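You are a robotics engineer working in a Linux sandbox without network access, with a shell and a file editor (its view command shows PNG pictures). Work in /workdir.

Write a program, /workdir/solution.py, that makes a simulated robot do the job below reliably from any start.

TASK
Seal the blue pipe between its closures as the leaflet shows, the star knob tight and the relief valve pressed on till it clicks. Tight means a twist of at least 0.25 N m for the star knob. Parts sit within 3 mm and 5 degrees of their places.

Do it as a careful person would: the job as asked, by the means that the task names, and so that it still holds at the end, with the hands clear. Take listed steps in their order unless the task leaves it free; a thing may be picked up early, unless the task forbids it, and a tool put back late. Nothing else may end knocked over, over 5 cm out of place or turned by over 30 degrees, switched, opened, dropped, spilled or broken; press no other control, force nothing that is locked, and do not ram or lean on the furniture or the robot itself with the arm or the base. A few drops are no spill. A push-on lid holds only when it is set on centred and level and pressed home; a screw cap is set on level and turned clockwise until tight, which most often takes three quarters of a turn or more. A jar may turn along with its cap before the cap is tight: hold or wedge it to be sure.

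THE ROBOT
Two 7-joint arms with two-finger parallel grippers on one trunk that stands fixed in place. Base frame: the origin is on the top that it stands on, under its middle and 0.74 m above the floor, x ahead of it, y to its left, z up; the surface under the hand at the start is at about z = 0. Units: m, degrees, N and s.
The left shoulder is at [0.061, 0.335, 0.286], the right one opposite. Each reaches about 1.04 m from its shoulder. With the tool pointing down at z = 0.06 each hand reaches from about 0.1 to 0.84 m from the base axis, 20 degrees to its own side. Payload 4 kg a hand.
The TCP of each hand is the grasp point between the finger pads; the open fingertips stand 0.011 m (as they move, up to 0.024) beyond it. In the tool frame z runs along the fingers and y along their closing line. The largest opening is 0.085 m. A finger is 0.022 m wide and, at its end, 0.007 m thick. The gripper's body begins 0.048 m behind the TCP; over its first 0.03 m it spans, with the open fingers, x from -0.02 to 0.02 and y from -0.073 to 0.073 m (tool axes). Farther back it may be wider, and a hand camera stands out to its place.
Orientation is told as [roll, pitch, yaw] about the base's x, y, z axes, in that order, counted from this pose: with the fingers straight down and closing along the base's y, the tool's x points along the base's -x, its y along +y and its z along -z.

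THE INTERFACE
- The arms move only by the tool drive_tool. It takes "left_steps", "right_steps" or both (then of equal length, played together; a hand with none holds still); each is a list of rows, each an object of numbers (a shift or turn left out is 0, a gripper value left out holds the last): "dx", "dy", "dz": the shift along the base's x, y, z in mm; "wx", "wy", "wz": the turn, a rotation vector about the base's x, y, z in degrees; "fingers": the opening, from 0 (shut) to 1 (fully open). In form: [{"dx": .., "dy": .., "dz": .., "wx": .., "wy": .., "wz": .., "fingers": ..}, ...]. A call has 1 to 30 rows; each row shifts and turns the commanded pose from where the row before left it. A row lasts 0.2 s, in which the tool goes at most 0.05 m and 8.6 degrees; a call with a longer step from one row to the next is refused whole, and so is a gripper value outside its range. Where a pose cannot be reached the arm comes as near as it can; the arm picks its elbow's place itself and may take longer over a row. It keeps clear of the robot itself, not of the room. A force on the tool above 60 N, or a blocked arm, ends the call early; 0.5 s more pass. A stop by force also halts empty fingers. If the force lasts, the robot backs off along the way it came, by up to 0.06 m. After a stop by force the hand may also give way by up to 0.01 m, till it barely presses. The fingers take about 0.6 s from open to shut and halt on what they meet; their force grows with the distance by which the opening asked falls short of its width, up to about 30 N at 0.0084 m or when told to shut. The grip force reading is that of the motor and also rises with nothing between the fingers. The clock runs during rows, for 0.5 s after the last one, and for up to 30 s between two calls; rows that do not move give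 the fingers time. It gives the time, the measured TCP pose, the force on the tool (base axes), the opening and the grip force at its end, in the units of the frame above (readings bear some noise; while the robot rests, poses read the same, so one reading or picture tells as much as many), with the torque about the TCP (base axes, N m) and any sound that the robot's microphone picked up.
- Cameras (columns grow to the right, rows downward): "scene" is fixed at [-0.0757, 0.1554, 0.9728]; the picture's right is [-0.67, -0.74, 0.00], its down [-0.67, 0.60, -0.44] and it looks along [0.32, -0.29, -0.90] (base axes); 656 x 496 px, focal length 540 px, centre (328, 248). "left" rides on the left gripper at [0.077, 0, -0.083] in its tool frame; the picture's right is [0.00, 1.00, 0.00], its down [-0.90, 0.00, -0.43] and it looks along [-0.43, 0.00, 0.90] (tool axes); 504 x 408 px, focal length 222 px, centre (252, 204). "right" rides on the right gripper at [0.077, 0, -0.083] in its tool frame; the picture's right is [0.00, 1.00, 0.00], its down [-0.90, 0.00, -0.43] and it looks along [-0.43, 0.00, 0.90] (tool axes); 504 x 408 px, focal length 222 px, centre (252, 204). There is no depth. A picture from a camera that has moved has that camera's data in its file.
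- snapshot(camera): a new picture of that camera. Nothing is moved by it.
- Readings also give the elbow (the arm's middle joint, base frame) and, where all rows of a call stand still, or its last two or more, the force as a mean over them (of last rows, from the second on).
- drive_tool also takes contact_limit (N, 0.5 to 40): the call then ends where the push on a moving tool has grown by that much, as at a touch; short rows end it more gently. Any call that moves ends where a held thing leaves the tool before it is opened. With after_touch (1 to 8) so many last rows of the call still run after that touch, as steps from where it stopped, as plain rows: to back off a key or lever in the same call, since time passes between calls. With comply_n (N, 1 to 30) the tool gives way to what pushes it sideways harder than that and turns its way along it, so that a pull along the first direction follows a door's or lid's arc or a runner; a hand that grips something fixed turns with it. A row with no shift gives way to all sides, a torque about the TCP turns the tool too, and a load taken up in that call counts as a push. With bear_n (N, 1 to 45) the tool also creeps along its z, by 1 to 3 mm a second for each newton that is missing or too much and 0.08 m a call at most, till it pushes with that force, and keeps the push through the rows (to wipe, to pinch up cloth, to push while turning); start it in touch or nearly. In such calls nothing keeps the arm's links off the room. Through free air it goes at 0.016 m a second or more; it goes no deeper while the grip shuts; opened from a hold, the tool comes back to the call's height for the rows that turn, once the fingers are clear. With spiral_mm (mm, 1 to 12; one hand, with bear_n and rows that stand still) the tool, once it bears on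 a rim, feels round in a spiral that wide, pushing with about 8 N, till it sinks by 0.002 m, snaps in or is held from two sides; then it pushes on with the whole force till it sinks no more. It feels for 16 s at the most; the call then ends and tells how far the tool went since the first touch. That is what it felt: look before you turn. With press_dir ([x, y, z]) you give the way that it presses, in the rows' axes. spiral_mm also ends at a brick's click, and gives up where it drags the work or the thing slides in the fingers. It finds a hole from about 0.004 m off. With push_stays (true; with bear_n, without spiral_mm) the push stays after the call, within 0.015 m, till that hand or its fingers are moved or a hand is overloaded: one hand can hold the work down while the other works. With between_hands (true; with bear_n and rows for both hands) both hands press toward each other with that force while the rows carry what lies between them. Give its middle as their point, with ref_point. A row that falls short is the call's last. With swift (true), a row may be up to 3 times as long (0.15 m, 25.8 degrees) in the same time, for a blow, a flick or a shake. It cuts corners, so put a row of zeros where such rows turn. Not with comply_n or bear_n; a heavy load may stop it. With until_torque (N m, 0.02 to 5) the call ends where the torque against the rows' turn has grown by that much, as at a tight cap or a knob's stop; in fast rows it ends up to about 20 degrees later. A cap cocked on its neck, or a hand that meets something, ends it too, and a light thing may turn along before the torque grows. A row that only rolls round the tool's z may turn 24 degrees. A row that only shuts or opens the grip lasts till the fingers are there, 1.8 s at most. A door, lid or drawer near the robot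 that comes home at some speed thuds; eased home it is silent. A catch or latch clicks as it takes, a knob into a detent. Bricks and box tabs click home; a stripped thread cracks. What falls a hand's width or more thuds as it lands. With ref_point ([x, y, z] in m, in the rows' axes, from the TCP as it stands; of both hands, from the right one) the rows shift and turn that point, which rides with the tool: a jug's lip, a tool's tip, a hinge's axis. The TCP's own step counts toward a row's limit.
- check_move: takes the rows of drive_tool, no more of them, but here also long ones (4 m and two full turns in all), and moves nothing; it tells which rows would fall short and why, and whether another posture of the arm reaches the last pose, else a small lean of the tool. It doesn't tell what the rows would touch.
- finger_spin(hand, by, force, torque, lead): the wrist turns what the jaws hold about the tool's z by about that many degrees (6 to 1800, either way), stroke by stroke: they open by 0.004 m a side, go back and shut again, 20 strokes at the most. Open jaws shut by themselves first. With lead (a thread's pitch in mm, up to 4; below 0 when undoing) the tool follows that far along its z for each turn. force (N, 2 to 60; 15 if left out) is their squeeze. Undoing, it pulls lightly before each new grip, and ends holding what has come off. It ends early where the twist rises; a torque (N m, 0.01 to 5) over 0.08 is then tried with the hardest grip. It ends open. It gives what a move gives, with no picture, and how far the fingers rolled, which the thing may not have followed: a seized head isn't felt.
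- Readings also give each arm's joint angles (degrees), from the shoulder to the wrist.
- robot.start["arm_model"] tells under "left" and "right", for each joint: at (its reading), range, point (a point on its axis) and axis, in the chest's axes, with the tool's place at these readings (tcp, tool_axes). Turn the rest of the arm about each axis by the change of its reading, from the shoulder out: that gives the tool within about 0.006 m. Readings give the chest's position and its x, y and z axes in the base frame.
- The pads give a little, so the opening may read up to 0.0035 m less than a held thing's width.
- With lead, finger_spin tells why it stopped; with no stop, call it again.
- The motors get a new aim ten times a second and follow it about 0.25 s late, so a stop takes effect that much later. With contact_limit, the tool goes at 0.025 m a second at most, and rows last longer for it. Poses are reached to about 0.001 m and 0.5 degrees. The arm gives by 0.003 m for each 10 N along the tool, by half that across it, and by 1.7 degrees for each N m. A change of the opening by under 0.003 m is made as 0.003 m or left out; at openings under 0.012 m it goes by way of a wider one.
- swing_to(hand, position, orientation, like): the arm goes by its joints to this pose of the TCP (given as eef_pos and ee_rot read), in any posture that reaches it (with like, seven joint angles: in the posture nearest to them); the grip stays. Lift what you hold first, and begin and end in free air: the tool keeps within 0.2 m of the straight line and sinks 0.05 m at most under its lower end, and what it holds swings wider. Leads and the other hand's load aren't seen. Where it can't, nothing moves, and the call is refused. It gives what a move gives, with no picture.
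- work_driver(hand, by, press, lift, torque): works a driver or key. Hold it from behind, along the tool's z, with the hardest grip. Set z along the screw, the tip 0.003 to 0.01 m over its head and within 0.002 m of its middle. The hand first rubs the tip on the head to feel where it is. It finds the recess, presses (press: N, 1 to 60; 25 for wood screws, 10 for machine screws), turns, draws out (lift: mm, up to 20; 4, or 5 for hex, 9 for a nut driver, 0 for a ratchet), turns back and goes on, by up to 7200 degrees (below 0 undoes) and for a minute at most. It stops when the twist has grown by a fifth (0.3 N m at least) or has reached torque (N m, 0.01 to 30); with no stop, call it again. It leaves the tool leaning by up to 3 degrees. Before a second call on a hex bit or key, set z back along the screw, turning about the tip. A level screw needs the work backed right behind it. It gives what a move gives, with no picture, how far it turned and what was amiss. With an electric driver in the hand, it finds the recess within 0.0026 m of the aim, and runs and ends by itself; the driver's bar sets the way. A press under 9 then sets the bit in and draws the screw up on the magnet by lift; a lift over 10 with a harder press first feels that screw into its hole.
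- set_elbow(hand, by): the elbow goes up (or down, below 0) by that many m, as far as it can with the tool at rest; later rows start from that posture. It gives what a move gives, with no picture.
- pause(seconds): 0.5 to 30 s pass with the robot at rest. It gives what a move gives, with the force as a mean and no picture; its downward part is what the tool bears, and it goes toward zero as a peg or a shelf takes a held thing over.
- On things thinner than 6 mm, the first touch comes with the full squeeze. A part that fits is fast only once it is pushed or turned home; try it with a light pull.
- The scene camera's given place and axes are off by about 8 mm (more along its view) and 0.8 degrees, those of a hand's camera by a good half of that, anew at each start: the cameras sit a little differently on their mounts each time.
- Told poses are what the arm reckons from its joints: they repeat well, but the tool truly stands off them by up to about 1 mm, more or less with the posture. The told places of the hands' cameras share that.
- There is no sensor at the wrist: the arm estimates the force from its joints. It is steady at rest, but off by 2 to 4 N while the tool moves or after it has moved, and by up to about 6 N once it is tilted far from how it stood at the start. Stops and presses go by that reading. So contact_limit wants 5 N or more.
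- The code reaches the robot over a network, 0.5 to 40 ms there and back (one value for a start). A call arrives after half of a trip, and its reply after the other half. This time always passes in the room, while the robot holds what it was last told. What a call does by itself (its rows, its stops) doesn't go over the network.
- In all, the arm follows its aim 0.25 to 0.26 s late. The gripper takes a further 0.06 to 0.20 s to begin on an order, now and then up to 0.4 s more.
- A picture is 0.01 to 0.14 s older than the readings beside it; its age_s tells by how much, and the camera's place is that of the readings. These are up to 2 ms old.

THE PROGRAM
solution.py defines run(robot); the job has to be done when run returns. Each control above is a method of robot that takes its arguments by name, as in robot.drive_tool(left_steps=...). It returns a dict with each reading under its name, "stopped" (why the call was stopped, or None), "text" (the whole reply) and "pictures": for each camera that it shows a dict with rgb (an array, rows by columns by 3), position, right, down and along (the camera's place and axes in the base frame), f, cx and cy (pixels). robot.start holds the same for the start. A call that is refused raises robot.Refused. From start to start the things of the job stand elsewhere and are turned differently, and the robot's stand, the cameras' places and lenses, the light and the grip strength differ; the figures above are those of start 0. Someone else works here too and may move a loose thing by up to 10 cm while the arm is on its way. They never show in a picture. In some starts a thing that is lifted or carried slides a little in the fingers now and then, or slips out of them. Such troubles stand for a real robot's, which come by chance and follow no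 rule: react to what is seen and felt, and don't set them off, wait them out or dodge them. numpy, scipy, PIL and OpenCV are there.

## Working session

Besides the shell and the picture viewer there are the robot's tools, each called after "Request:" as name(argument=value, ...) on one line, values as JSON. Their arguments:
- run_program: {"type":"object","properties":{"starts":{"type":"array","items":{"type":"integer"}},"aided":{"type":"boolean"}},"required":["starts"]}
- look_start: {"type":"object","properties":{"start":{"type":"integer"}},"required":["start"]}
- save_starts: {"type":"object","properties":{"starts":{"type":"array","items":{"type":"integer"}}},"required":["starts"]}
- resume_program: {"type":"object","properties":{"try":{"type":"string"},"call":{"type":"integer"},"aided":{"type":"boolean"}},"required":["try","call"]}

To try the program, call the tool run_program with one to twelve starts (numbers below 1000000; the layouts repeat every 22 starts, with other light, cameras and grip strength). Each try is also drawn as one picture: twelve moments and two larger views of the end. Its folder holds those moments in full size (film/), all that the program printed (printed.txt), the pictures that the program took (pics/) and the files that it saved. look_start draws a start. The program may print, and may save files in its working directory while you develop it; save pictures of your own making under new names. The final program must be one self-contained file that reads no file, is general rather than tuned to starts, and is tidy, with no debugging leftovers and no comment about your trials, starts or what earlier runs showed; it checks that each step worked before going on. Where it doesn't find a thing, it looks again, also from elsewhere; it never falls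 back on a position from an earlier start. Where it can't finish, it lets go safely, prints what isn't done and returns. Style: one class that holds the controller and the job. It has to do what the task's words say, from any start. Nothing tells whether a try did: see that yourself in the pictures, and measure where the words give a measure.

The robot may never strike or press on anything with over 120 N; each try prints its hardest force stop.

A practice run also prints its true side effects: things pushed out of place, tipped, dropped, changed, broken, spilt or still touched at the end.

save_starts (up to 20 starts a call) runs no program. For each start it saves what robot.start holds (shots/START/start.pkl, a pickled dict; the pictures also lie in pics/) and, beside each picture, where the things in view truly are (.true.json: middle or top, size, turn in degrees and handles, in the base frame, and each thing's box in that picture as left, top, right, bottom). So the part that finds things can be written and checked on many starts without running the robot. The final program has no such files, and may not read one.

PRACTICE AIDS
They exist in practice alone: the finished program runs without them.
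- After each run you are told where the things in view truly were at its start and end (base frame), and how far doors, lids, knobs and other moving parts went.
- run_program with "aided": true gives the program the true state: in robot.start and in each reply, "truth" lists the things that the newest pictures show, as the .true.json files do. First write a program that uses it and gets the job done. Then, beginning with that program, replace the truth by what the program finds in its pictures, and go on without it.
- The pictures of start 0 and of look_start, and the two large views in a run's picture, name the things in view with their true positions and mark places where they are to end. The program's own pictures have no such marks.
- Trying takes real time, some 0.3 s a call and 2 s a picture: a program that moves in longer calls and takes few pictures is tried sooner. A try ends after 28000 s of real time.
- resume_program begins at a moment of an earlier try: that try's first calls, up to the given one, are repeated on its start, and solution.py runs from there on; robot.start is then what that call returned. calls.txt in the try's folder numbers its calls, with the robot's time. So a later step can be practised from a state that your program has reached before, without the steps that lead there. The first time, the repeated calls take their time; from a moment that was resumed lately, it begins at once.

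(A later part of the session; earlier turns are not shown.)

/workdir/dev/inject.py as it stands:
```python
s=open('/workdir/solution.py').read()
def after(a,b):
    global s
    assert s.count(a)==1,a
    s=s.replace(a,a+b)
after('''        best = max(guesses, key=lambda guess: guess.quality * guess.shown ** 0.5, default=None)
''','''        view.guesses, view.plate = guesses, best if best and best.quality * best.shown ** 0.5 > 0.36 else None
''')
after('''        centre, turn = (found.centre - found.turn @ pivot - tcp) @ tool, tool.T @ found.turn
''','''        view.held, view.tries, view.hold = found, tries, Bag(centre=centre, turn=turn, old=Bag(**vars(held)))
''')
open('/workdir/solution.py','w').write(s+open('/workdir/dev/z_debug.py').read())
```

```bash
cd /workdir; cat src/e_job.py | sed -n 1,330p
```

```text
    # Planning grips

    def on_post(self, post, height):
        """The point at this height on the axis of the rod or the nipple."""
        return self.plate.centre + self.plate.turn @ (post.x, 0, height)

    def place(self, step):
        """Where the step's part belongs."""
        return Bag(centre=self.on_post(step.post, step.foot + step.kind.length / 2), turn=step.turn)

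    def opening(self, step):
        """How wide the fingers are as they come down around a part. After failures they make do with less room."""
        return step.width + (0.018 if self.failures < 2 else 0.01)

    def approaches(self, hand, positions, rotations, height, width, obstacles):
        """The ways for a hand to come straight down by this height to one of the poses, with what each costs.

        Ways near a posture that proved a dead end cost more, and after failures chance has a say in the costs.
        """
        arm = self.arms[hand]
        joints, index = self.postures(arm, positions, rotations)
        if not len(joints):
            return []
        paths, room = self.track(arm, joints, height * UP)
        gaps = self.gaps(hand, paths.reshape(-1, 7), width, obstacles, False).reshape(*paths.shape[:2], -1).min(1)
        costs = np.exp(-gaps.clip(0) / 0.012).sum(1) + 2 * np.exp(-room / 0.15)
        costs += 0.5 * self.failures * self.random.random(len(costs))
        for dead_end in self.dead_ends[hand]:
            costs += 2 * np.exp(-((np.abs(paths - dead_end) @ LEVERS).min(1) / 0.15) ** 2)
        return [Bag(cost=costs[i], path=paths[i], rotation=rotations[index[i]])
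                for i in np.flatnonzero((room > 0.05) & (gaps.min(1) > 0.003))]

    def deliveries(self, step, hold, goal, obstacles):
        """The ways to bring a part, so held, down to the goal."""
        rotation, yaws = righted(hold, goal, FINGERS_DOWN), np.arange(0, 360, 15)
        if lies(goal.turn):
            yaws = [heading(goal.turn[:, 2]) - heading(rotation @ hold.turn[:, 2])]
        rotations, height = turned(yaws) @ rotation, CRUISE + step.kind.length / 2 - goal.centre[2]
        return self.approaches(hold.hand, goal.centre - rotations @ hold.centre, rotations, height,
                               step.width + 0.012, obstacles)

    def plan(self, step, thing, goal, slants):
        """The best way to take the thing so that the same hand can bring it to the goal (if any), or None.

        A camera that looks right along the part cannot tell its height, so such holds cost more.
        """
        top, best = thing.turn @ step.turn[2], None
        sides = [1] if not step.kind.alike else [-1, 1] if lies(thing.turn) else [np.sign(top[2])]
        at_thing, at_goal = self.surroundings(thing), self.surroundings()
        for hand, slant, side in product(HANDS, slants, sides):
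            rotations = stances(thing, side * top, slant)
            if not len(rotations):
                continue
            hold = hold_for(step, hand, slant, lies(thing.turn))
            off_axis = np.linalg.norm(np.cross(self.mounts[hand].origin - hold.centre, hold.turn[:, 2]))
            picks = self.approaches(hand, thing.centre - rotations @ hold.centre, rotations, CRUISE,
                                    self.opening(step), at_thing)
            for pick, drop in product(picks, self.deliveries(step, hold, goal, at_goal) if picks and goal else picks):
                way = np.abs(pick.path[-1] - self.joints(hand)) + np.abs(pick.path[-1] - drop.path[-1])
                tilt = max(angle_between(end.rotation[:, 2], -UP) for end in (pick, drop))
                cost = pick.cost + drop.cost + tilt / 45 + 0.2 * way @ LEVERS + 2 * np.exp(-(off_axis / 0.02) ** 2)
                if not best or cost < best.cost:
                    best = Bag(cost=cost, thing=thing, top=side * top, hold=hold, pick=pick, drop=drop)
        return best

    # Taking a part

    def take(self, step, plan):
        """Comes down on the part in stages, measuring it anew at each, and lifts it.

        A neighbour may hide the part from very near, so after a failure the sighting of the stage before will do.
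        """
        hand, thing, rotation, top = plan.hold.hand, plan.thing, plan.pick.rotation, plan.top
        opening = self.opening(step)
        self.clear_way(hand, np.vstack([plan.pick.path[[0, -1]], plan.drop.path[[0, -1]]]), FULL_OPENING)
        self.grip(hand, FULL_OPENING)
        self.travel(hand, plan.pick.path[-1])
        for height in (0.14, 0.06, 0.0, 0.0):
            trusted = thing.in_sight and self.failures
            self.look(hand)
            thing = self.follow(thing)
            if lies(thing.turn):
                axis = thing.turn[:, 2] * np.sign(thing.turn[:, 2] @ top)
                rotation, top = turned(heading(axis) - heading(top)) @ rotation, axis
            elif step.kind is KNOB and height > 0.1:
                rotation = turned((heading(thing.turn[:, 0]) - heading(rotation[:, 1]) + 18) % 36 - 18) @ rotation
            position = thing.centre - rotation @ plan.hold.centre
            self.check_way(hand, position, opening, self.surroundings(thing))
            if height < 0.1 and self.width(hand) > opening + 0.004:
                self.grip(hand, opening)
            if height == 0 and not (thing.in_sight or trusted):
                raise self.dead_end(hand, "the %s is not to be seen" % step.kind.name)
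            if self.position(hand)[2] > position[2] + height + 0.01:
                if self.drive(hand, position + height * UP, rotation, **({} if height else {"contact_limit": 12})):
                    raise Setback(self.state["stopped"])
        self.settle(hand, position, rotation)
        self.loose.remove(thing)
        self.grasp(step, plan.hold, thing.centre)
        self.rise(hand)
        self.look(hand)

    def close_on(self, step, hand):
        """Shuts the hand and makes sure that it has something as wide as the part."""
        self.grip(hand, step.squeeze)
        if not -0.009 < self.width(hand) - step.width < 0.004 or self.grip_force(hand) < 1:
            self.grip(hand, self.opening(step))
            raise Setback("the grip on the %s failed" % step.kind.name)

    def grasp(self, step, hold, centre):
        """Takes hold of the part whose middle is at this place."""
        hand = hold.hand
        self.close_on(step, hand)
        self.hold, self.clicked = hold, False
        self.held = Bag(centre=(centre - self.position(hand)) @ self.rotation(hand) * (1, 0, 1), turn=hold.turn,
                        hand=hand, kind=step.kind, step=step, width=self.width(hand), force=self.grip_force(hand),
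                        setbacks=0)

    def follow(self, thing):
        """The newest sighting of a thing that is expected to rest as before."""
        for other in self.loose:
            if same_rest(other, thing) and np.linalg.norm(other.centre - thing.centre) < 0.025:
                return other
        self.search_around = thing.centre
        raise Setback("the %s is not where it was" % thing.kind.name)

    def notice_held(self, view):
        """Measures how the part has slid down or swivelled between the pads. Only a clear change is believed."""
        held, kind = self.held, self.held.kind
        tcp, tool = self.position(held.hand), self.rotation(held.hand)
        narrowed = min((self.width(held.hand) + 0.0003) / held.step.width, 1) if kind is SEAL else 1
        squeezed = held.turn.T @ np.diag([1, narrowed, 1]) @ held.turn
        pivot = UP * np.clip((0.015 * UP - held.centre) @ held.turn[:, 2], -kind.length / 2, kind.length / 2)
        bodies = [body(shape.colour, *(piece @ squeezed - pivot for piece in shape.pieces), kind=shape.kind)
                  for shape in kind.bodies + [VALVE_TO_SHOULDER] * (kind is VALVE)]
        start, frame, tries = tcp + tool @ (held.centre + held.turn @ pivot), turned(heading(tool[:, 1]) - 90), []
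        end_on = abs(unit(start - view.origin) @ tool @ held.turn[:, 2]) > 0.9
        wariness = 2 if end_on or kind is VALVE else 1  # Shiny sides fade from the picture at grazing angles.
        for slip, spin in product(SLIPS, kind.spins):
            found = fit(view, bodies, start - slip.drop * UP, tool @ turned(0, slip.swivel) @ held.turn @ turned(spin),
                        [*slip.spread, 0.3 * (kind is KNOB)], frame, slip.reaches)
            sunk = start[2] - found.centre[2]
            found.credit = found.quality - wariness * slip.doubt - max(8 * sunk, -30 * sunk)
            tries.append(found)
        found = max(tries, key=lambda found: found.credit)
        centre, turn = (found.centre - found.turn @ pivot - tcp) @ tool, tool.T @ found.turn
        swung = max(kind.length / 2, kind.radius) * (turn - held.turn)[:, 2]
        moved = np.linalg.norm(centre - held.centre + [swung, -swung], axis=1).max()
        if found.credit > 0.35 and moved > wariness * 0.002:
            held.centre, held.turn = centre, turn
        cover(view, [tcp + tool @ held.centre + 1.1 * kind.corners @ (tool @ held.turn).T], 0)

    # Putting a part in its place

    def carry(self, step, goal):
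        """Brings the held part above the goal."""
        hand = self.held.hand
        ways = self.deliveries(step, self.held, goal, self.surroundings())
        if not ways:
            raise Setback("the %s hand cannot put the %s down there" % (hand, step.kind.name))
        for way in ways:
            way.cost += 0.2 * np.abs(way.path[-1] - self.joints(hand)) @ LEVERS
            way.cost += self.airway(hand, way.path[[0, -1]])[:, -1].min() < 0.055
        way = min(ways, key=lambda way: way.cost)
        self.clear_way(hand, way.path[[0, -1]], FULL_OPENING)
        self.travel(hand, way.path[-1])

    def pose_for(self, step, height, aside=0):
        """The tool's pose that holds the part upright around its post, with its foot at this height."""
        hold = self.held or self.hold
        rotation = righted(hold, step, self.rotation(hold.hand))
        return self.on_post(step.post, height + step.kind.length / 2) + aside - rotation @ hold.centre, rotation

    def foot_height(self):
        held = self.held
        return (self.position(held.hand) + self.rotation(held.hand) @ held.centre)[2] - held.kind.length / 2

    def guided(self, step):
        """Whether the held part is a snug one that is already on its post."""
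        return not step.play and self.foot_height() < step.post.top

    def align(self, step, aside=0):
        """Centres the held part on its post by a new picture, unless the post already guides it."""
        hand = self.held.hand
        self.look(hand)
        position, rotation = self.pose_for(step, self.foot_height(), aside)
        if np.linalg.norm(position - self.position(hand)) > 0.03 or self.plate.error > 0.008:
            raise Setback("the base plate is not where it was")
        if not self.guided(step):
            self.settle(hand, position, rotation)

    def lower(self, step, height, force, aside=0):
        """Lowers the held part until its foot is at this height, and tells whether it met something first."""
        hand = self.held.hand
        position, rotation = self.pose_for(step, height, aside)
        if self.guided(step):
            position, rotation = self.position(hand) + (height - self.foot_height()) * UP, None
        return self.drive(hand, position, rotation, stride=0.005, contact_limit=force)

    def arrived(self, step):
        """Whether the held part has stopped where it rests. One that stands proud may be on or beside its post."""
        above = self.foot_height() - step.rest
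        if step.rest == step.foot or step.kind is VALVE and self.clicked:
            return above < 0.004
        return abs(above) < 0.002

    def insert(self, step):
        """Lowers the held part over its post until it rests, feeling around where it catches."""
        hand, entry = self.held.hand, max(step.post.top + 0.008, step.rest + 0.02)
        self.align(step)
        self.check_way(hand, self.pose_for(step, step.foot)[0], step.width + 0.012, self.surroundings())
        if self.foot_height() > entry:
            self.lower(step, entry, 8)
        for aside in [0, *0.0017 * AROUND]:
            self.align(step, aside)
            if self.foot_height() > step.rest + 0.04:
                if not self.lower(step, step.rest + 0.025, 8, aside):
                    self.align(step, aside)
            if self.foot_height() < step.rest + 0.04:
                self.lower(step, step.rest - 0.012, step.force, aside)
            if step.catches and self.foot_height() < step.rim + 0.002:
                self.call("drive_tool", **{hand + "_steps": [{}] * 2}, bear_n=10, spiral_mm=3, press_dir=[0, 0, -1])
            if self.arrived(step):
                return
            self.drive(hand, self.position(hand) + max(step.rest + 0.018 - self.foot_height(), 0.012) * UP,
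                       stride=0.005)
        self.held.setbacks += 1
        raise Setback("the %s does not go into its place" % step.name)

    def release(self, step):
        self.held = None
        self.grip(self.hold.hand, step.width + 0.012)

    def inspect(self, step, play=0.0):
        """Where a picture shows the part on its post, if need be from higher up. A part not there is a setback."""
        hand, lean = self.hold.hand, 0.02 + 0.5 * play / step.kind.length
        spread = [0.0007 + play / 3] * 2 + [0.005, lean, lean, 0.3 * (step.kind is KNOB)]
        starts = list(product((0, 0.008, 0.016), 0.7 * play * AROUND[:7 if play else 1], step.kind.spins))
        for attempt in range(3):
            if attempt:
                self.drive(hand, self.position(hand) + 0.03 * UP, stride=0.01)
            view, place = self.look(hand), self.place(step)
            tries = [fit(view, step.kind.bodies, place.centre + lift * UP + aside, place.turn @ turned(spin), spread,
                         floor=step.rim) for lift, aside, spin in starts]
            found = max(tries, key=lambda found: found.quality - 3 * np.linalg.norm(found.centre - place.centre))
            found.foot = found.centre[2] - step.kind.length / 2
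            if found.quality > 0.3:
                return found
        self.seated.remove(step)
        self.lose(step.kind, place.centre)
        raise Setback("the %s is not on its post" % step.name)

    def reach_for(self, step):
        """Brings the open hand down around a part that sits on its post, and tells where its middle is."""
        hand, opening, rotation = self.hold.hand, self.opening(step), self.pose_for(step, step.rest)[1]
        self.grip(hand, opening)
        for height in (0.03, 0.0):
            centre = self.inspect(step, step.play).centre
            position = centre - rotation @ self.hold.centre + height * UP
            self.check_way(hand, position, opening, self.surroundings())
            if self.drive(hand, position, rotation, stride=0.005, contact_limit=8):
                raise Setback("the hand does not get to the %s" % step.name)
        self.settle(hand, position, rotation)
        return centre

    def take_back(self, step):
        """Grips a part again that does not sit right on its post, and lifts it a little."""
        self.grasp(step, self.hold, self.reach_for(step))
        self.seated.remove(step)
        self.drive(self.hold.hand, self.position(self.hold.hand) + 0.015 * UP, stride=0.005)

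    def sits(self, step, exactly):
        """Whether the part is seen down on its seat and, if that has to be exact, not tilted by its socket's rim."""
        found = self.inspect(step, step.play * step.catches)
        tilted = step.catches and exactly and angle_between(found.turn[:, 2], step.turn[:, 2]) > 3
        return found.foot < step.rest + 0.0045 and not tilted

    def seat(self, step):
        """Puts the part on its post and sees whether it rests there, even if it slipped on the way down."""
        for attempt in range(4):
            astray = False
            if self.held:
                try:
                    self.insert(step)
                except Setback as setback:
                    if self.held:
                        raise
                    print("Setback:", setback)
                    astray = step.play and not step.catches
                self.release(step)
                self.seated.append(step)
            else:
                self.reach_for(step)
            if not astray and self.sits(step, exactly=attempt < 2):
                return
            self.take_back(step)
        raise Setback("the %s does not sit right" % step.name)

    def tighten(self, step):
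        """Turns the knob down until the twist has risen twice running. One that binds too early is taken off again."""
        hand, rises = self.hold.hand, 0
        position = self.pose_for(step, step.rest)[0]
        if np.linalg.norm(position - self.position(hand)) > 0.0025 or angle_between(self.rotation(hand)[:, 2], -UP) > 2:
            self.reach_for(step)
        for _ in range(8):
            self.call("finger_spin", hand=hand, by=720, lead=1.25, torque=TIGHTENING_TORQUE)
            rises = rises + 1 if "twist" in (self.state["stopped"] or "") else 0
            if rises == 2:
                break
        if self.inspect(step).foot > step.foot + 0.004:
            self.reach_for(step)
            self.call("finger_spin", hand=hand, by=-1800, lead=-1.25)
            self.take_back(step)
            raise Setback("the star knob does not run down its thread")
        if rises < 2:
            raise Setback("the star knob does not get tight")

    def press_on(self, step):
        """Presses on the valve's cap with the shut fingers until it has clicked and is firmly down.

        The arm gives sideways under the load, which would cock the valve, so each small step steers back.
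        """
        hand, rotation = self.hold.hand, self.rotation(self.hold.hand)
        tip = toe(rotation, PAD_HALF_WIDTH)
        cap = self.on_post(step.post, step.foot + step.kind.length)
        home = cap - rotation @ tip
        self.drive(hand, self.position(hand) * FLAT + (home[2] + 0.035) * UP)
        self.grip(hand, 0)
        self.check_way(hand, home, 0, self.surroundings())
        self.settle(hand, home + 0.012 * UP, rotation)
```

```bash
cd /workdir; cat src/e_job.py | sed -n 330,660p
```

```text
        self.settle(hand, home + 0.012 * UP, rotation)
        unloaded, shifts = self.upward_force(hand), []
        for _ in range(25):
            lack = cap - self.position(hand) - self.rotation(hand) @ tip
            if self.upward_force(hand) - unloaded > (20 if self.clicked else 38) or lack[2] > 0.004:
                break
            shifts.append(lack * FLAT - 0.002 * UP)
            self.drive(hand, self.position(hand) + shifts[-1])
        self.drive(hand, self.position(hand) - sum(shifts), stride=0.01)
        self.settle(hand, home + 0.035 * UP, rotation)
        self.grip(hand, FULL_OPENING)
        self.inspect(step)
        if not self.clicked or abs(lack[2]) > 0.004:
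            raise Setback("the relief valve does not go home")

    # Putting a part aside

    def room(self, spots, thing=None):
        """How far the spots are from each thing but this one, and from where the bench may end at its front."""
        feet = [drum(foot, UP, 0.06, 1) for foot in self.feet]
        feet.append(lambda points: from_segment(points, *BRACKET[:2]) - BRACKET[2])
        distances = [distance for distance, _ in self.surroundings(thing)[1:]] + self.fixtures() + feet
        edge = self.depth(self.landmarks).max() + 0.03
        return np.stack([distance(spots) for distance in distances] + [edge - self.depth(spots)], 1)

    def free_spots(self):
        """Roomy spots among the bench's landmarks or between them and the wall, those near the plate first."""
        spots = self.random.dirichlet([0.15] * len(self.landmarks), 900) @ self.landmarks
        spots += (self.random.random(len(spots)) ** 3 * self.depth(spots))[:, None] * self.wall.turn[:, 1]
        room, middle = self.room(spots).min(1), self.plate.centre if self.plate else self.landmarks.mean(0)
        order = np.argsort(np.linalg.norm(spots - middle, axis=1) - 2 * np.minimum(room, 0.1))
        chosen = []
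        for spot in spots[order][room[order] > 0.06]:
            if all(np.linalg.norm(spot - other) > 0.07 for other in chosen):
                chosen.append(spot)
        return chosen

    def put_down(self, step, goal):
        """Stands or lays the held part on the bench."""
        hand = self.held.hand
        self.carry(step, goal)
        self.look(hand)
        rotation = righted(self.held, goal, self.rotation(hand))
        position = goal.centre - rotation @ self.held.centre
        self.check_way(hand, position, step.width + 0.012, self.surroundings())
        self.settle(hand, position + 0.025 * UP, rotation)
        self.drive(hand, position - 0.001 * UP, rotation, stride=0.005, contact_limit=6)
        self.release(step)
        self.loose.append(Bag(**vars(goal), error=0.003, credit=0.5, lead=0.15, ring=0))
        self.look(hand)
        self.rise(hand)

    def strokes(self, thing, way):
        """The strokes of the shut fingertips that move a part this way.

        A slender part that lies is rolled. Any other is pushed at its foot, one on its rim rather so that it tips,
        and as a last resort a flat one is dragged by its top.
        """
        kind, axis, corners = thing.kind, thing.turn[:, 2], thing.kind.corners @ thing.turn.T
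        on_side, crest, across = abs(axis[2]) < 0.5, corners[:, 2].max(), abs(np.cross(axis, way)[2])
        above = (crest + 0.01) * UP
        if on_side and kind.slender:
            for along in (0, 0.3, -0.3) if across > 0.999 else ():
                start = above + along * kind.length * axis - 0.004 * way
                yield pressing([start, start + 0.011 * way], 0.022 * way, cost=0)
            return
        for run_up, length in PUSHES:
            start = ((corners @ way).min() - 0.008 - run_up) * way
            track = thing.centre + start + np.linspace(0, length, 8)[:, None] * way
            floor = PLATE_TOP * (wedge(self.plate, PLATE_FACES[:4])(track).min() < 0.014)
            height = max(floor + 0.005 - thing.centre[2], 0.003 if on_side else -1)
            if height < crest - 0.004:
                yield pushing(start + height * UP, length * way, run_up, cost=10 * length + 10 * on_side * across)
        if not (kind.slender or lies(thing.turn)):
            yield pressing([above], 0.05 * way, cost=5)

    def helpful_strokes(self, thing):
        """The strokes that take a part toward free room, and not back to where it was nudged from."""
        for way in turned(heading(thing.turn[:, 2]) + np.arange(0, 360, 18))[:, :, 0]:
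            for stroke in self.strokes(thing, way):
                line = thing.centre + np.linspace(0, 1, 6)[:, None] * stroke.effect
                room = self.room(line, thing)
                if np.all(room > np.minimum(room[0], thing.kind.radius) - 0.002):
                    stroke.cost += 3 * np.exp(-room[-1] / 0.04).sum()
                    for spot in self.nudged_from:
                        stroke.cost += 6 * np.exp(-((line[-1] - spot) ** 2).sum() / 0.03 ** 2)
                    yield stroke

    def plan_nudge(self, thing):
        """The best stroke that a hand can make, or None."""
        obstacles, itself, options = self.surroundings(thing), [(bulk(thing), WITH_PADS)], []
        for stroke, hand in product(self.helpful_strokes(thing), HANDS):
            yaws, tilts = np.meshgrid(heading(stroke.shift) + np.arange(0, 360, 30), NUDGING_TILTS)
            rotations = pointing(yaws.ravel(), tilts.ravel())
            entries = [thing.centre + stroke.entry - rotation @ toe(rotation, 0.007) for rotation in rotations]
            for way in self.approaches(hand, np.array(entries), rotations, CRUISE, 0, obstacles + itself):
                way.cost += stroke.cost + angle_between(way.rotation[:, 2], -UP) / 30
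                way.obstacles = obstacles + itself * stroke.presses
                options.append(Bag(hand=hand, stroke=stroke, **vars(way)))
        return next((way for way in sorted(options, key=lambda way: way.cost)
                     if self.clearance(way.hand, way.path[0], way.stroke.sweep, 0, way.obstacles, False) > 0.003), None)

    def nudge(self, thing):
        """Moves a part that no hand can take with the shut fingertips."""
        plan = self.plan_nudge(thing)
        if not plan:
            raise Setback("no hand gets to the %s" % thing.kind.name)
        hand, rotation, stroke = plan.hand, plan.rotation, plan.stroke
        self.clear_way(hand, plan.path[[0, -1]], FULL_OPENING)
        self.grip(hand, 0)
        self.travel(hand, plan.path[-1])
        for height in (0.1, 0.0):
            self.look(hand)
            thing = self.follow(thing)
            origin = thing.centre - rotation @ toe(rotation, 0.007)
            entry = origin + stroke.entry
            self.check_way(hand, entry, 0, self.surroundings(thing))
            if self.drive(hand, entry + height * UP, rotation, **({} if height else {"contact_limit": 8})):
                raise Setback(self.state["stopped"])
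        self.check_way(hand, entry + stroke.sweep, 0, self.surroundings(thing))
        try:
            for start in origin + stroke.starts:
                self.settle(hand, start, rotation)
                if stroke.presses:
                    self.drive(hand, start - 0.014 * UP, stride=0.002, contact_limit=5)
                    self.drive(hand, self.position(hand) - 0.002 * UP)
                self.drive(hand, self.position(hand) + stroke.shift, stride=0.002, contact_limit=10)
                if stroke.presses:
                    self.drive(hand, self.position(hand) + 0.01 * UP, stride=0.003)
        finally:
            self.drive(hand, entry + 0.005 * UP, stride=0.005)
        self.loose.remove(thing)
        self.nudged_from.append(thing.centre)
        self.lose(thing.kind, thing.centre + stroke.effect)
        self.rise(hand)
        self.grip(hand, FULL_OPENING)
        self.look(hand)

    def relay(self, step, thing):
        """Moves a part that no hand can take straight to its place, if possible to where one can."""
        lying, options = lies(thing.turn) and step.kind.slender, []
        slants, turns = (LYING_SLANTS, turned(np.arange(0, 360, 30), 90)) if lying else (SLANTS, [step.turn])
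        for spot in self.free_spots()[:12] if self.plan(step, thing, None, slants) else ():
            for goal in (on_spot(step.kind, spot, turn) for turn in turns):
                plan = self.plan(step, thing, goal, slants)
                if plan:
                    onward = self.plan(step, goal, self.place(step), step.slants)
                    cost = 2 * onward.cost if onward else 100 + 10 * self.random.random()
                    options.append(Bag(cost=plan.cost + cost, plan=plan, goal=goal, onward=onward))
            if any(option.onward for option in options):
                break
        if options:
            best = min(options, key=lambda option: option.cost)
            self.take(step, best.plan)
            self.put_down(step, best.goal)
        else:
            self.nudge(thing)

    def put_aside(self):
        """Gets rid of the held part without dropping it."""
        step, hand = self.held.step, self.held.hand
        turns = [step.turn, *turned(np.arange(0, 360, 60), 90)][:7 if step.kind.slender else 1]
        for turn, spot in product(turns, self.free_spots()):
            goal = on_spot(step.kind, spot, turn)
            if self.deliveries(step, self.held, goal, self.surroundings()):
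                self.put_down(step, goal)
                return
        self.drive(hand, self.position(hand) - self.foot_height() * UP, contact_limit=6)
        self.release(step)
        self.rise(hand)

    # Turning a part over

    def meet(self, offset, facing):
        """Brings the hand with the part over a free spot, and the other hand a little way in front of it.

        The offset and the facing tell the first hand's pose in the other one's tool frame once both have the part.
        """
        giver, taker, count = self.held.hand, OTHER[self.held.hand], 12000
        below = self.free_spots() or [self.position(giver) * FLAT]
        spots = self.random.choice(below, count) + self.random.uniform(0.28, 0.5, (count, 1)) * UP
        rotations = Rotation.random(count, self.random).as_matrix()
        giving, index = self.postures(self.arms[giver], spots + rotations @ offset, rotations @ facing)
        free = self.airway(giver, giving, False).min(1) > 0.025
        taking, pair = self.postures(self.arms[taker], spots[index[free]], rotations[index[free]])
        giving, index = giving[free][pair], index[free][pair]
        paths, room = self.track(self.arms[taker], taking, -STANDOFF * rotations[index, :, 2])
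        gaps = np.minimum(*(self.airway(taker, paths[:, end], False).min(1) for end in (0, -1)))
        taking, ways = paths[:, -1], []
        costs = (np.abs(giving - self.joints(giver)) + np.abs(taking - self.joints(taker))) @ LEVERS
        costs += 5 * spots[index, 2] - 2 * room + 3 * np.exp(-gaps / 0.04)
        for i in np.flatnonzero((gaps > 0.025) & (room > 0.1)):
            centres, radii = self.balls(giver, giving[[i]], self.width(giver))
            if self.apart(*self.balls(taker, taking[[i]], self.width(taker)), centres[0], radii).min() > 0.025:
                ways.append(i)
        for i in sorted(ways, key=lambda i: costs[i])[:20:5]:
            with suppress(NoWay):
                self.clear_way(giver, np.linspace(self.joints(giver), giving[i], 4), FULL_OPENING)
                self.travel(giver, giving[i])
                self.travel(taker, taking[i])
                return
        raise Setback("the hands have no room to meet")

    def hand_over(self, step):
        """Passes the held part to the other hand, which takes it from the opposite side and crosswise.

        The first hand lets go by degrees, so that a squeezed seal does not spring out of the other.
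        """
        held, giver, taker = self.held, self.held.hand, OTHER[self.held.hand]
        hold = hold_for(step, taker, 0)
        hold.centre = hold.centre + (-0.002 if step.width == 2 * step.kind.radius else 0.0005) * UP
        facing = hold.turn @ turned(-heading(held.turn[1])) @ held.turn.T
        offset = hold.centre - facing @ held.centre
        self.grip(taker, step.width + 0.018)
        self.meet(offset, facing)
        rotation = self.rotation(giver) @ facing.T
        position = self.position(giver) - rotation @ offset
        try:
            self.settle(taker, position - 0.03 * rotation[:, 2], rotation)
            if self.drive(taker, position, rotation, stride=0.005, contact_limit=8):
                raise Setback(self.state["stopped"])
            self.settle(taker, position, rotation)
            held.force = 0
            self.close_on(step, taker)
            self.held = None
            for slack in (-0.004, -0.001, 0.002, 0.018):
                self.grip(giver, held.step.width + slack)
            self.grasp(step, hold, position + rotation @ hold.centre)
        finally:
            if not self.held:
                self.lose(step.kind, position)
            self.drive(taker, position - STANDOFF * rotation[:, 2], rotation, stride=0.01)

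    def turn_over(self, step, thing):
        """Takes a part that rests upside down and stands it on the bench the right way up."""
        plan = self.plan(inverted(step), thing, None, SLANTS)
        if plan:
            self.take(inverted(step), plan)
            self.hand_over(step)
            self.put_aside()
        else:
            self.nudge(thing)

    # The job

    def fetch(self, step):
        """Finds the step's part and takes it, by way of another spot if need be."""
        self.survey([step.kind])
        things = self.believed(step.kind)
        if not (things and self.plate and self.leaflet):
            raise Setback("the %s, the base plate or the leaflet is not to be found" % step.name)
        handy = [thing for thing in things if step.kind.alike or thing.turn[2] @ step.turn[2] > -0.5]
        plans = [self.plan(step, thing, self.place(step), step.slants) for thing in handy]
        thing = (handy + [thing for thing in things if thing not in handy])[self.failures // 2 % len(things)]
        if any(plans):
            self.take(step, min(filter(None, plans), key=lambda plan: plan.cost))
        elif thing in handy:
            self.relay(step, thing)
        else:
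            self.turn_over(step, thing)

    def assemble(self, step):
        """Does whatever is left to do of a step."""
        for _ in range(3):
            if not self.held and step not in self.seated:
                self.fetch(step)
        if self.held:
            self.survey([])
            if not self.plate:
                raise Setback("the base plate is not to be found")
            self.carry(step, self.place(step))
        elif step not in self.seated:
            raise Setback("no hand can take the %s to its place" % step.name)
        self.seat(step)
        if step.kind is KNOB:
            self.tighten(step)
        if step.kind is VALVE:
            self.press_on(step)
        self.rise(self.hold.hand)

    def recover(self, step, giving_up=False):
        """Frees the empty hands, lifts both and doubts what was seen of the step's part.

        A held part that has twice given trouble is put down to be taken anew.
        """
        for hand in HANDS:
            if self.width(hand) < 0.055 and not (self.held and self.held.hand == hand):
                self.grip(hand, 0.058)
            self.rise(hand)
        self.look("scene")
        for thing in self.believed(step.kind):
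            thing.error = max(thing.error, 0.005)
        if self.held:
            self.held.setbacks += 1
            if giving_up or self.held.setbacks > 1:
                self.put_aside()

    def attempt(self, action, *arguments):
        """Tells whether the action got through."""
        try:
            action(*arguments)
        except (Setback, self.robot.Refused) as setback:
            print("Setback:", setback)
            return False
        return True

    def run(self):
        """Takes the steps in their order, each one again after a setback, until all are done or one keeps failing."""
        for camera in ("scene", *HANDS):
            self.look(camera, self.robot.start["pictures"][camera])
        for hand in HANDS:
            self.attempt(self.rise, hand)
        self.attempt(self.survey, [step.kind for step in STEPS])
        self.landmarks = np.vstack([self.feet, *(thing.centre * FLAT for thing in self.loose if thing.error < 0.005)])
        left = list(STEPS)
        while left and self.failures < 8:
            if self.attempt(self.assemble, left[0]):
                left, self.failures = left[1:], 0
            else:
                self.failures += 1
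                self.attempt(self.recover, left[0])
        if left:
            self.attempt(self.recover, left[0], True)
            print("Not done:", ", ".join(step.name for step in left))
        else:
            self.attempt(self.make_way, self.hold.hand, self.on_post(ROD, ROD.top)[None], 0.05)
            print("The pipe is sealed, the star knob is tight and the relief valve is on.")


def run(robot):
    PipeTestJob(robot).run()
```

```bash
cd /workdir; sed -n 225,342p runs/055_start117/calls.txt | cut -c1-220; cat src/b_robot.py
```

```text
225 594.5 s drive_tool
226 596.4 s drive_tool
227 597.1 s drive_tool
228 599.8 s drive_tool
229 601.1 s drive_tool
230 601.8 s drive_tool
231 602.5 s drive_tool
232 603.2 s drive_tool
233 605.3 s drive_tool
234 606.0 s drive_tool
235 608.7 s drive_tool
236 610.0 s drive_tool
237 610.9 s drive_tool
238 613.4 s drive_tool
239 614.7 s drive_tool
240 614.7 s snapshot
241 618.0 s drive_tool
242 621.1 s swing_to
243 623.8 s swing_to
244 623.8 s snapshot
245 625.5 s drive_tool
246 625.5 s snapshot
247 630.0 s drive_tool
248 631.0 s drive_tool
249 631.6 s drive_tool
250 632.4 s drive_tool
251 634.4 s drive_tool
252 635.1 s drive_tool
253 638.0 s drive_tool
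254 639.3 s drive_tool
255 640.0 s drive_tool
256 642.2 s drive_tool
257 642.9 s drive_tool
258 645.8 s drive_tool
259 647.1 s drive_tool
260 648.0 s drive_tool
261 650.5 s drive_tool
262 652.0 s drive_tool
263 652.0 s snapshot
264 652.9 s drive_tool
265 656.3 s swing_to
266 659.5 s swing_to
267 660.9 s swing_to
268 660.9 s snapshot
269 665.3 s swing_to
270 669.6 s swing_to
271 669.6 s snapshot
272 670.5 s drive_tool
273 674.7 s swing_to
274 677.6 s swing_to
275 680.5 s swing_to
276 681.9 s swing_to
277 681.9 s snapshot
278 683.2 s swing_to
279 684.8 s swing_to
280 689.5 s swing_to
281 694.2 s swing_to
282 697.9 s swing_to
283 701.5 s swing_to
284 705.2 s swing_to
285 708.8 s swing_to
286 708.8 s snapshot
287 711.0 s swing_to
288 711.7 s drive_tool
289 717.2 s swing_to
290 722.3 s swing_to
291 724.3 s swing_to
292 725.6 s swing_to
293 725.6 s snapshot
294 729.0 s swing_to
295 729.0 s snapshot
296 731.3 s swing_to
297 732.0 s drive_tool
298 734.3 s swing_to
299 737.2 s swing_to
300 740.1 s swing_to
301 743.0 s swing_to
302 745.9 s swing_to
303 747.4 s swing_to
304 747.4 s snapshot
305 749.0 s swing_to
306 749.9 s swing_to
307 751.6 s swing_to
308 751.6 s snapshot
309 752.4 s drive_tool
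310 754.1 s swing_to
311 754.1 s snapshot
312 756.3 s swing_to
313 760.1 s swing_to
314 763.5 s swing_to
315 767.2 s swing_to
316 767.2 s snapshot
317 768.2 s drive_tool
318 770.5 s swing_to
319 773.2 s swing_to
320 776.0 s swing_to
321 778.7 s swing_to
322 780.4 s swing_to
323 782.1 s swing_to
324 783.8 s swing_to
325 784.9 s swing_to
326 784.9 s snapshot
327 788.2 s swing_to
328 791.4 s swing_to
329 794.5 s swing_to
330 797.7 s swing_to
331 797.7 s snapshot
332 801.0 s swing_to
333 801.7 s drive_tool
334 804.4 s swing_to
335 807.6 s swing_to
336 810.7 s swing_to
337 813.9 s swing_to
338 817.0 s swing_to
339 818.7 s swing_to
340 819.9 s swing_to
341 819.9 s snapshot
342 820.0 s snapshot


class PipeTestJob:
    """Controls both arms and does the job."""

    def __init__(self, robot):
        self.robot, self.state = robot, robot.start
        self.random = np.random.default_rng(0)
        self.arms = {hand: self.read_arm(hand) for hand in HANDS}
        self.mounts = {hand: Bag(pictures=[]) for hand in HANDS}
        self.feet = np.array([UP, *(arm.shoulder for arm in self.arms.values())]) * FLAT
        self.landmarks = self.feet  # Points that are known to be on the bench.
        self.plate = self.leaflet = self.wall = self.held = self.hold = None
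        self.loose, self.seated, self.fallen, self.viewpoints, self.nudged_from = [], [], [], [], []
        self.dead_ends = {hand: [] for hand in HANDS}
        self.failures, self.clicked = 0, False
        centres, radii = (np.concatenate(both) for both in zip(*map(self.body_of, HANDS)))
        ways = turned(np.arange(0, 360, 30))[:, :, 0]
        extents = (centres @ ways.T + radii[:, None]).max(0).clip(0.3) + 0.04
        self.first_room = wedge(Bag(centre=0, turn=np.eye(3)), np.c_[ways, extents])
        self.search_around = (self.position("left") + self.position("right")) / 4

    # Readings and kinematics

    def position(self, hand):
        return np.array(self.state[hand + "_eef_pos"])

    def rotation(self, hand):
        roll, pitch, yaw = self.state[hand + "_ee_rot"]
        return pointing(yaw, pitch, roll)

    def joints(self, hand):
        return np.radians(self.state[hand + "_joint angles"])

    def width(self, hand):
        return self.state[hand + "_grip_width"]

    def grip_force(self, hand):
        return self.state[hand + "_grip_force"]

    def upward_force(self, hand):
        return self.state[hand + "_contact_force"][2]

    def read_arm(self, hand):
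        """The arm's model in the base frame."""
        model, chest = self.state["arm_model"][hand], np.array(self.state["chest position"])
        arm = Bag(at=np.radians(model["at"]), points=model["point"] + chest, axes=unit(np.array(model["axis"])),
                  tcp=model["tcp"] + chest, tool=Rotation.from_matrix(np.transpose(model["tool_axes"])).as_matrix())
        arm.low, arm.high = np.radians(model["range"]).T
        arm.cross = np.cross(np.eye(3), arm.axes[:, None])
        tcp, tool, points, axes = (x[0] for x in self.forward(arm, np.zeros((1, 7))))
        arm.shoulder = np.append(points[0, :2], points[1, 2])
        arm.lengths = np.diff([*points[1::2, 2], tcp[2]])
        arm.signs, arm.upright = np.sign(axes.sum(1)), tool
        return arm

    @staticmethod
    def forward(arm, joints):
        """TCP, tool axes, joint points and joint axes for each row of joint angles."""
        turn, shift = np.tile(np.eye(3), (len(joints), 1, 1)), np.zeros((len(joints), 3))
        points, axes = [], []
        for i, angle in enumerate((joints - arm.at).T[:, :, None, None]):
            points.append(turn @ arm.points[i] + shift)
            axes.append(turn @ arm.axes[i])
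            cross = arm.cross[i]
            turn = turn @ (np.eye(3) + np.sin(angle) * cross + (1 - np.cos(angle)) * (cross @ cross))
            shift = points[-1] - turn @ arm.points[i]
        return turn @ arm.tcp + shift, turn @ arm.tool, np.stack(points, 1), np.stack(axes, 1)

    def converge(self, arm, joints, position, rotation, rounds):
        """The nearest joint angles that reach the poses, and the room left to the limits (below 0: not reached)."""
        for step in range(rounds + 1):
            tcp, tool, points, axes = self.forward(arm, joints)
            error = np.hstack([position - tcp, np.cross(tool, rotation, axis=-2).sum(-1) / 2])
            if step < rounds:
                rates = np.concatenate([np.cross(axes, tcp[:, None] - points), axes], 2)
                normal = rates.transpose(0, 2, 1) @ rates + 2e-5 * np.eye(6)
                joints = joints + np.clip((rates @ np.linalg.solve(normal, error[..., None]))[..., 0], -0.3, 0.3)
        room = np.minimum(joints - arm.low, arm.high - joints).min(1)
        return joints, np.where(np.linalg.norm(error, axis=1) < 1e-3, room, -1.0)

    def postures(self, arm, position, rotation, swivels=(0, -25, 25)):
        """Elbow-up solutions for the poses, and the index of the pose that each belongs to."""
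        def euler(matrix, flip):
            sign = np.where(flip, -1.0, 1.0)
            return [np.arctan2(sign * matrix[:, 1, 2], sign * matrix[:, 0, 2]),
                    sign * np.arccos(np.clip(matrix[:, 2, 2], -1, 1)),
                    np.arctan2(sign * matrix[:, 2, 1], -sign * matrix[:, 2, 0])]

        upper, fore, hand = arm.lengths
        index, swivel, flip = (x.ravel() for x in np.meshgrid(np.arange(len(position)), np.radians(swivels), [0, 1]))
        reach = position[index] - hand * rotation[index, :, 2] - arm.shoulder
        span, along = np.linalg.norm(reach, axis=1, keepdims=True), unit(reach)
        cosine = np.clip((upper ** 2 + span ** 2 - fore ** 2) / (2 * upper * span), -1, 1)
        above = unit(UP - along * along[:, 2:])
        outward = np.cos(swivel)[:, None] * above + np.sin(swivel)[:, None] * np.cross(along, above)
        first = cosine * along + np.sqrt(1 - cosine ** 2) * outward
        second, hinge = unit(reach - upper * first), np.cross(outward, along)
        shoulder, elbow = (np.stack([np.cross(hinge, link), hinge, link], 2) for link in (first, second))
        wrist = elbow.transpose(0, 2, 1) @ rotation[index] @ arm.upright.T
        bend = np.arccos(np.clip((first * second).sum(1), -1, 1))
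        joints = arm.signs * np.stack([*euler(shoulder, shoulder[:, 2, 0] > 0), bend, *euler(wrist, flip)], 1)
        near = (bend > 0.3) & (np.abs(joints[:, 4]) < 2.4) & np.all((joints > arm.low) & (joints < arm.high), 1)
        index = index[near]
        joints, room = self.converge(arm, joints[near], position[index], rotation[index], 3)
        return joints[room > 0.06], index[room > 0.06]

    def track(self, arm, joints, shift):
        """The joint angles along a straight shift of the tool, and the least room to the limits on the way."""
        position, rotation = self.forward(arm, joints)[:2]
        count = int(np.linalg.norm(shift, axis=-1).max(initial=0) / 0.025) + 1
        path, room = [joints], np.ones(len(joints))
        for step in range(1, count + 1):
            joints, left = self.converge(arm, joints, position + shift * step / count, rotation, 2)
            smooth = (np.abs(joints - path[-1]).max(1) < 0.35) & (joints[:, 3] > 0.3)
            room = np.minimum(room, np.where(smooth, left, -1))
            path.append(joints)
        return np.stack(path, 1), room

    def balls(self, hand, joints, width):
        """Balls that fill the upper arm (7), the forearm (7), the hand (24), its pads (14) and what it holds."""
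        tcp, tool, points, _ = self.forward(self.arms[hand], joints)
        local = np.vstack(hand_balls(width)[::-1])
        if self.held and self.held.hand == hand:
            kind = self.held.kind
            along = np.linspace(-1, 1, 5)[:, None] * max(kind.length / 2 - kind.radius / 2, 0)
            local = np.vstack([local, np.c_[self.held.centre + along * self.held.turn[:, 2], [kind.radius] * 5]])
        share = np.linspace(0, 1, 8)[:-1, None]
        shoulder, elbow, wrist = (points[:, i, None] for i in (1, 3, 5))
        centres = np.concatenate([elbow + share * (shoulder - elbow), wrist + (1 - share) * (elbow - wrist),
                                  tcp[:, None] + local[:, :3] @ tool.transpose(0, 2, 1)], 1)
        return centres, np.concatenate([np.full(7, 0.055), [0.06], np.full(6, 0.046), local[:, 3]])
```

View /workdir/runs/055_start117/film.png

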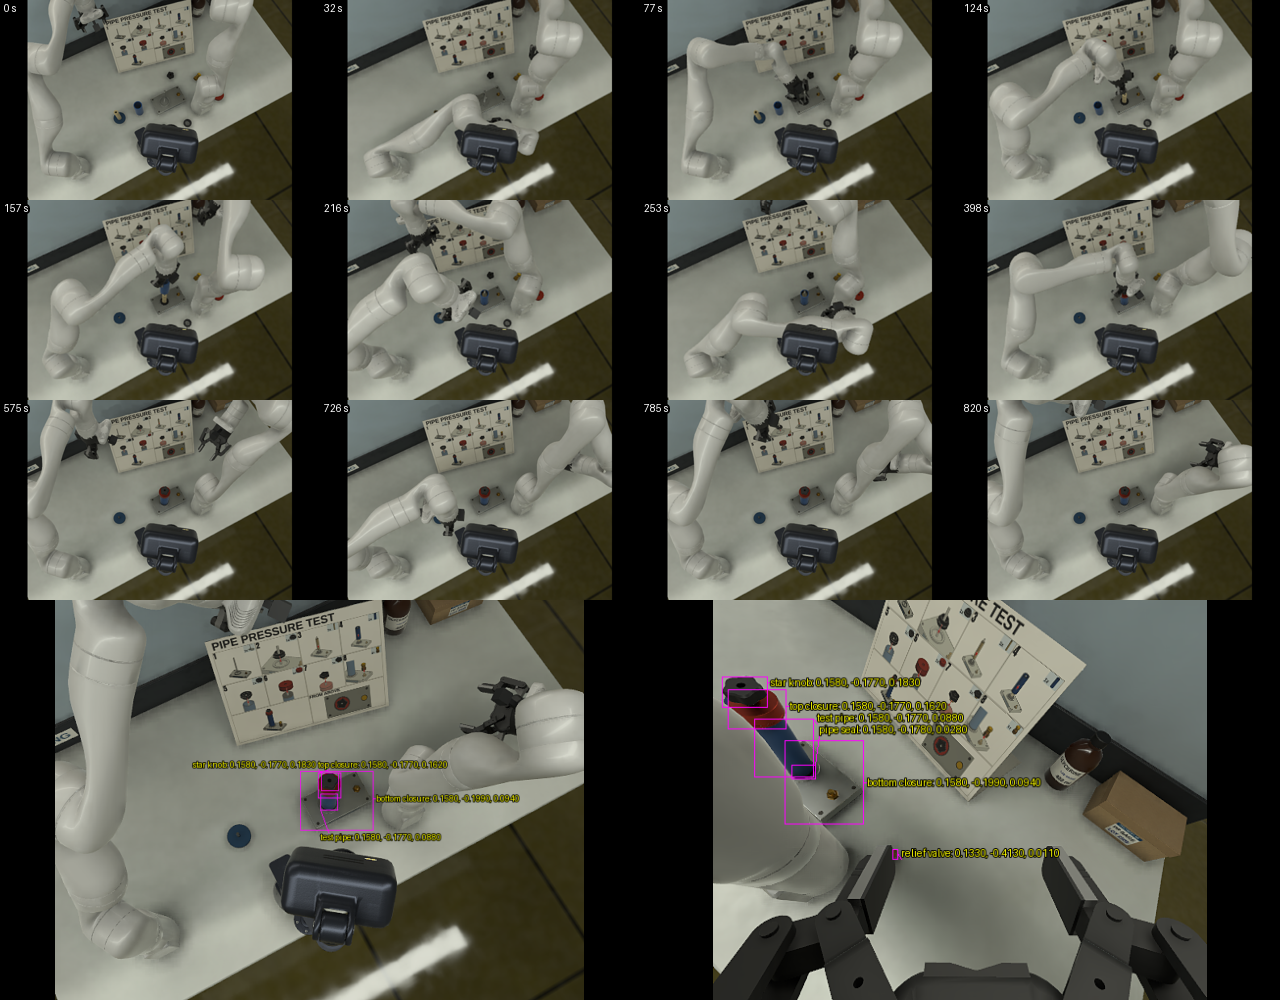

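```bash
cd /workdir; cat dev/mk.sh; ls dev; cat dev/z_debug.py 2>/dev/null | head -150; dev/mk.sh
```

```text
#!/bin/bash
cd /workdir; cat src/[a-e]_*.py > solution.py
[ "$1" = final ] || python3 dev/inject.py
python3 -c "import ast;ast.parse(open('/workdir/solution.py').read())" && awk 'length>120{print FILENAME": "FNR" too long"}' src/*.py
S.npy
am6.py
c1.py
c2.py
c3.py
c4.py
cache.py
cal.pkl
collect.py
core1.py
crop.py
data.py
det.pkl
ed.py
exp1.py
fitgrip.py
g1.py
g10.py
g2.py
g3.py
g4.py
g5.py
g6.py
g7.py
g8.py
g9.py
h1.py
h2.py
h3.py
h4.py
h5.py
h6.py
i1.py
inject.py
job1.py
job2.py
kin0.py
lay.py
lay0.pkl
lay1.pkl
lib0.py
m1.py
m2.py
m3.py
meas.py
mk.sh
mkres.py
mont.py
mt.py
n2.py
n3.py
n4.py
near.pkl
near.py
o1.py
o2.py
o3.py
o4.py
o5.py
o6.py
o7.py
o8.py
o9.py
off.py
ov.py
ov2.py
ovh.py
p1.py
pic.py
pl1.py
q1.py
q2.py
q3.py
q4.py
q5.py
q6.py
q7.py
q8.py
q9.py
r1.py
r2.py
r3.py
r4.py
replay.py
rows.pkl
rows2.pkl
rows3.pkl
s1.py
s2.py
scenes.pkl
scenes.py
show.sh
stuck.pkl
tr.py
tri.py
truth.py
u1.py
u2.py
u3.py
u4.py
u5.py
v1.py
v10.py
v11.py
v12.py
v13.py
v14.py
v15.py
v16.py
v17.py
v18.py
v19.py
v2.py
v20.py
v21.py
v3.py
v4.py
v5.py
v6.py
v7.py
v8.py
v9.py
vis1.py
w1.py
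w2.py
w3.py
w4.py
w5.py
w6.py
w7.py
w8.py
w9.py
x1.py
x2.py
y1.py
y2.py
y3.py
y4.py
y5.py
z_debug.py
z_drag.py
z_drop.py
z_edge.py
z_flip.py
z_lean.py
z_miss.py
z_nudge.py
z_pass.py
z_probe.py
z_seal.py
z_torque.py
z_trunk.py


# ---- debug
import time as _time
np.set_printoptions(precision=1, suppress=True, linewidth=200)
_NAMES={'seal':'pipe seal','filler core':'filler core','pipe':'test pipe','top closure':'top closure','star knob':'star knob','relief valve':'relief valve'}
import pickle as _pickle
_LOG=[]
import builtins as _b
_F=open('debug.txt','w')
def print(*a):
    _b.print(*a,file=_F,flush=True)
    if str(a[0]).startswith(('Setback','Not done','The pipe','TEST')): _b.print(*a)
def _wrap(name, after=None, before=None):
    old=getattr(PipeTestJob,name)
    def new(s,*a,**k):
        if before: before(s,*a,**k)
        try: r=old(s,*a,**k)
        except Setback:
            if name=='call': after(s,None,*a,**k)
            raise
        if after: after(s,r,*a,**k)
        return r
    setattr(PipeTestJob,name,new)
def _call(s,r,control,**k):
    st=s.state; hand=k.get('hand') or ('left' if 'left_steps' in k else 'right')
    snd=[l for l in st['text'].split('\n') if not any(l.startswith(x) for x in('left_','right_','chest','time_s','left joints','right joints'))]
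    rows=k.get(hand+'_steps'); what=control if not rows else 'drive %dx%s %s'%(len(rows),{a:round(b,2) for a,b in rows[0].items() if abs(b)>.005 or a=='fingers'},{a:b for a,b in k.items() if 'steps' not in a} or '')
    dev=' dev%.0f'%np.abs(np.array(k['like'])-st[hand+'_joint angles']).max() if 'like' in k else ''
    print('   %6.1f %s %s%s ->'%(st['time_s'],hand[0],what,dev),1000*s.position(hand),st[hand+'_ee_rot'],'F',st[hand+'_contact_force'],'w',round(1000*s.width(hand),1),st[hand+'_grip_force'],snd or '')
_wrap('call',_call)
_n=[0]; _V=[0]
def _err(c,name):
    T=[x for x in _LOG[-1]['truth'] or [] if x['name']==name]
    if not T: return ''
    x=min(T,key=lambda x:np.linalg.norm(c-x['centre'])); return ' e%s'%(1000*(c-x['centre']))+(' T%d'%x['tilt'] if x.get('tilt',0)%180 else '')
def _look(s,camera,picture=None):
    truth=s.robot.start.get('truth')
    if picture is None:
        r=s.robot.snapshot(camera=camera); picture=r['pictures'][camera]; truth=r.get('truth'); _n[0]+=1
    import copy
    _LOG.append(dict(cam=camera,n=_n[0],state={k:v for k,v in s.state.items() if k not in('pictures','truth','arm_model')},pic={k:v for k,v in picture.items() if k!='rgb'},truth=truth,
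        held=s.held and dict(kind=s.held.kind.name,hand=s.held.hand,centre=s.held.centre,turn=s.held.turn,tc=s.held.centre,tt=s.held.turn),seated=len(s.seated),plate=s.plate and (s.plate.centre,s.plate.turn)))
    t=_time.process_time(); v=_old_look(s,camera,picture); out=[]
    if camera in HANDS: _LOG[-1]['mount']=(s.mounts[camera].origin,s.mounts[camera].axes)
    err=_err
    if v.plate: out.append('plate q%.2f s%.2f u%.1f %s yaw%.1f%s'%(v.plate.quality,v.plate.shown,1000*v.plate.error,1000*v.plate.centre[:2],heading(v.plate.turn[:,0]),err(v.plate.centre+.0935*UP,'bottom closure')))
    else: out.append('noplate %s'%[(round(float(g.quality),2),round(g.shown,2)) for g in v.guesses])
    if s.held and s.held.hand==camera:
        h=s.held; out.append('HELD q%s s%.2f d%s r%s%s'%([round(float(x),2) for x in np.reshape([x.quality for x in v.tries],(7,-1)).max(1)],v.held.shown,1000*(v.hold.centre-v.hold.old.centre),np.degrees(np.cross(v.hold.old.turn[:,2],v.hold.turn[:,2])),err(s.position(camera)+s.rotation(camera)@v.hold.centre,_NAMES[h.kind.name]))+(' ADOPT' if h.centre is v.hold.centre else '')+' now'+err(s.position(camera)+s.rotation(camera)@h.centre,_NAMES[h.kind.name]))
    print('   LOOK %d %s %.1fs'%(_n[0],camera,_time.process_time()-t),' | '.join(out))
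    if not s.held: print('        ',' | '.join('%s%s%s p%d q%.2f l%.2f u%.1f%s'%('*' if x.in_sight else '',x.kind.name.split()[-1],(1000*x.centre[:2]).round(),angle_between(x.turn[:,2],UP),x.credit,x.lead,1000*x.error,err(x.centre,_NAMES.get(x.kind.name)) if x.in_sight else '') for x in s.loose))
    _V[0]=v
    return v
_old_look=PipeTestJob.look; PipeTestJob.look=_look
def _plan(s,r,step,thing,goal,*a):
    if not hasattr(thing,"error") or not goal or goal.centre[2]<step.foot or not hasattr(goal,"turn") or hasattr(goal,"kind"): return
    print('  PLAN',step.name,1000*thing.centre,'none' if not r else '%s cost %.2f pick %.2f drop %.2f tilt %.0f slant %.0f'%(r.hold.hand,r.cost,r.pick.cost,r.drop.cost,angle_between(r.pick.rotation[:,2],-UP),angle_between(r.drop.rotation[:,2],-UP)),r and np.degrees(r.pick.path[0]))
_wrap('plan',_plan)
_wrap('assemble',before=lambda s,step:print('STEP',step.name,s.state['time_s']))
_wrap('lower',lambda s,r,step,*a:print('      foot %.1f (rest %.1f)'%(1000*s.foot_height(),1000*step.rest)))
_wrap('settle',lambda s,r,hand,*a:print('      joints',np.degrees(s.joints(hand))))
_wrap('inspect',lambda s,r,step,*a:print('      SEAT %s foot %.1f (rest %.1f, home %.1f) q%.2f s%.2f'%(step.name,1000*r.foot,1000*step.rest,1000*step.foot,r.quality,r.shown),1000*(r.centre-s.place(step).centre)[:2],'tilt %.0f'%angle_between(r.turn[:,2],step.turn[:,2]),_err(r.centre,_NAMES[step.kind.name])))
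_run=run
def run(robot):
    try: _run(robot)
    finally: print('PEAK MB',__import__('resource').getrusage(0).ru_maxrss//1024); _pickle.dump(dict(log=_LOG,start={k:v for k,v in robot.start.items() if k!='pictures'}),open('log.pkl','wb'))
```

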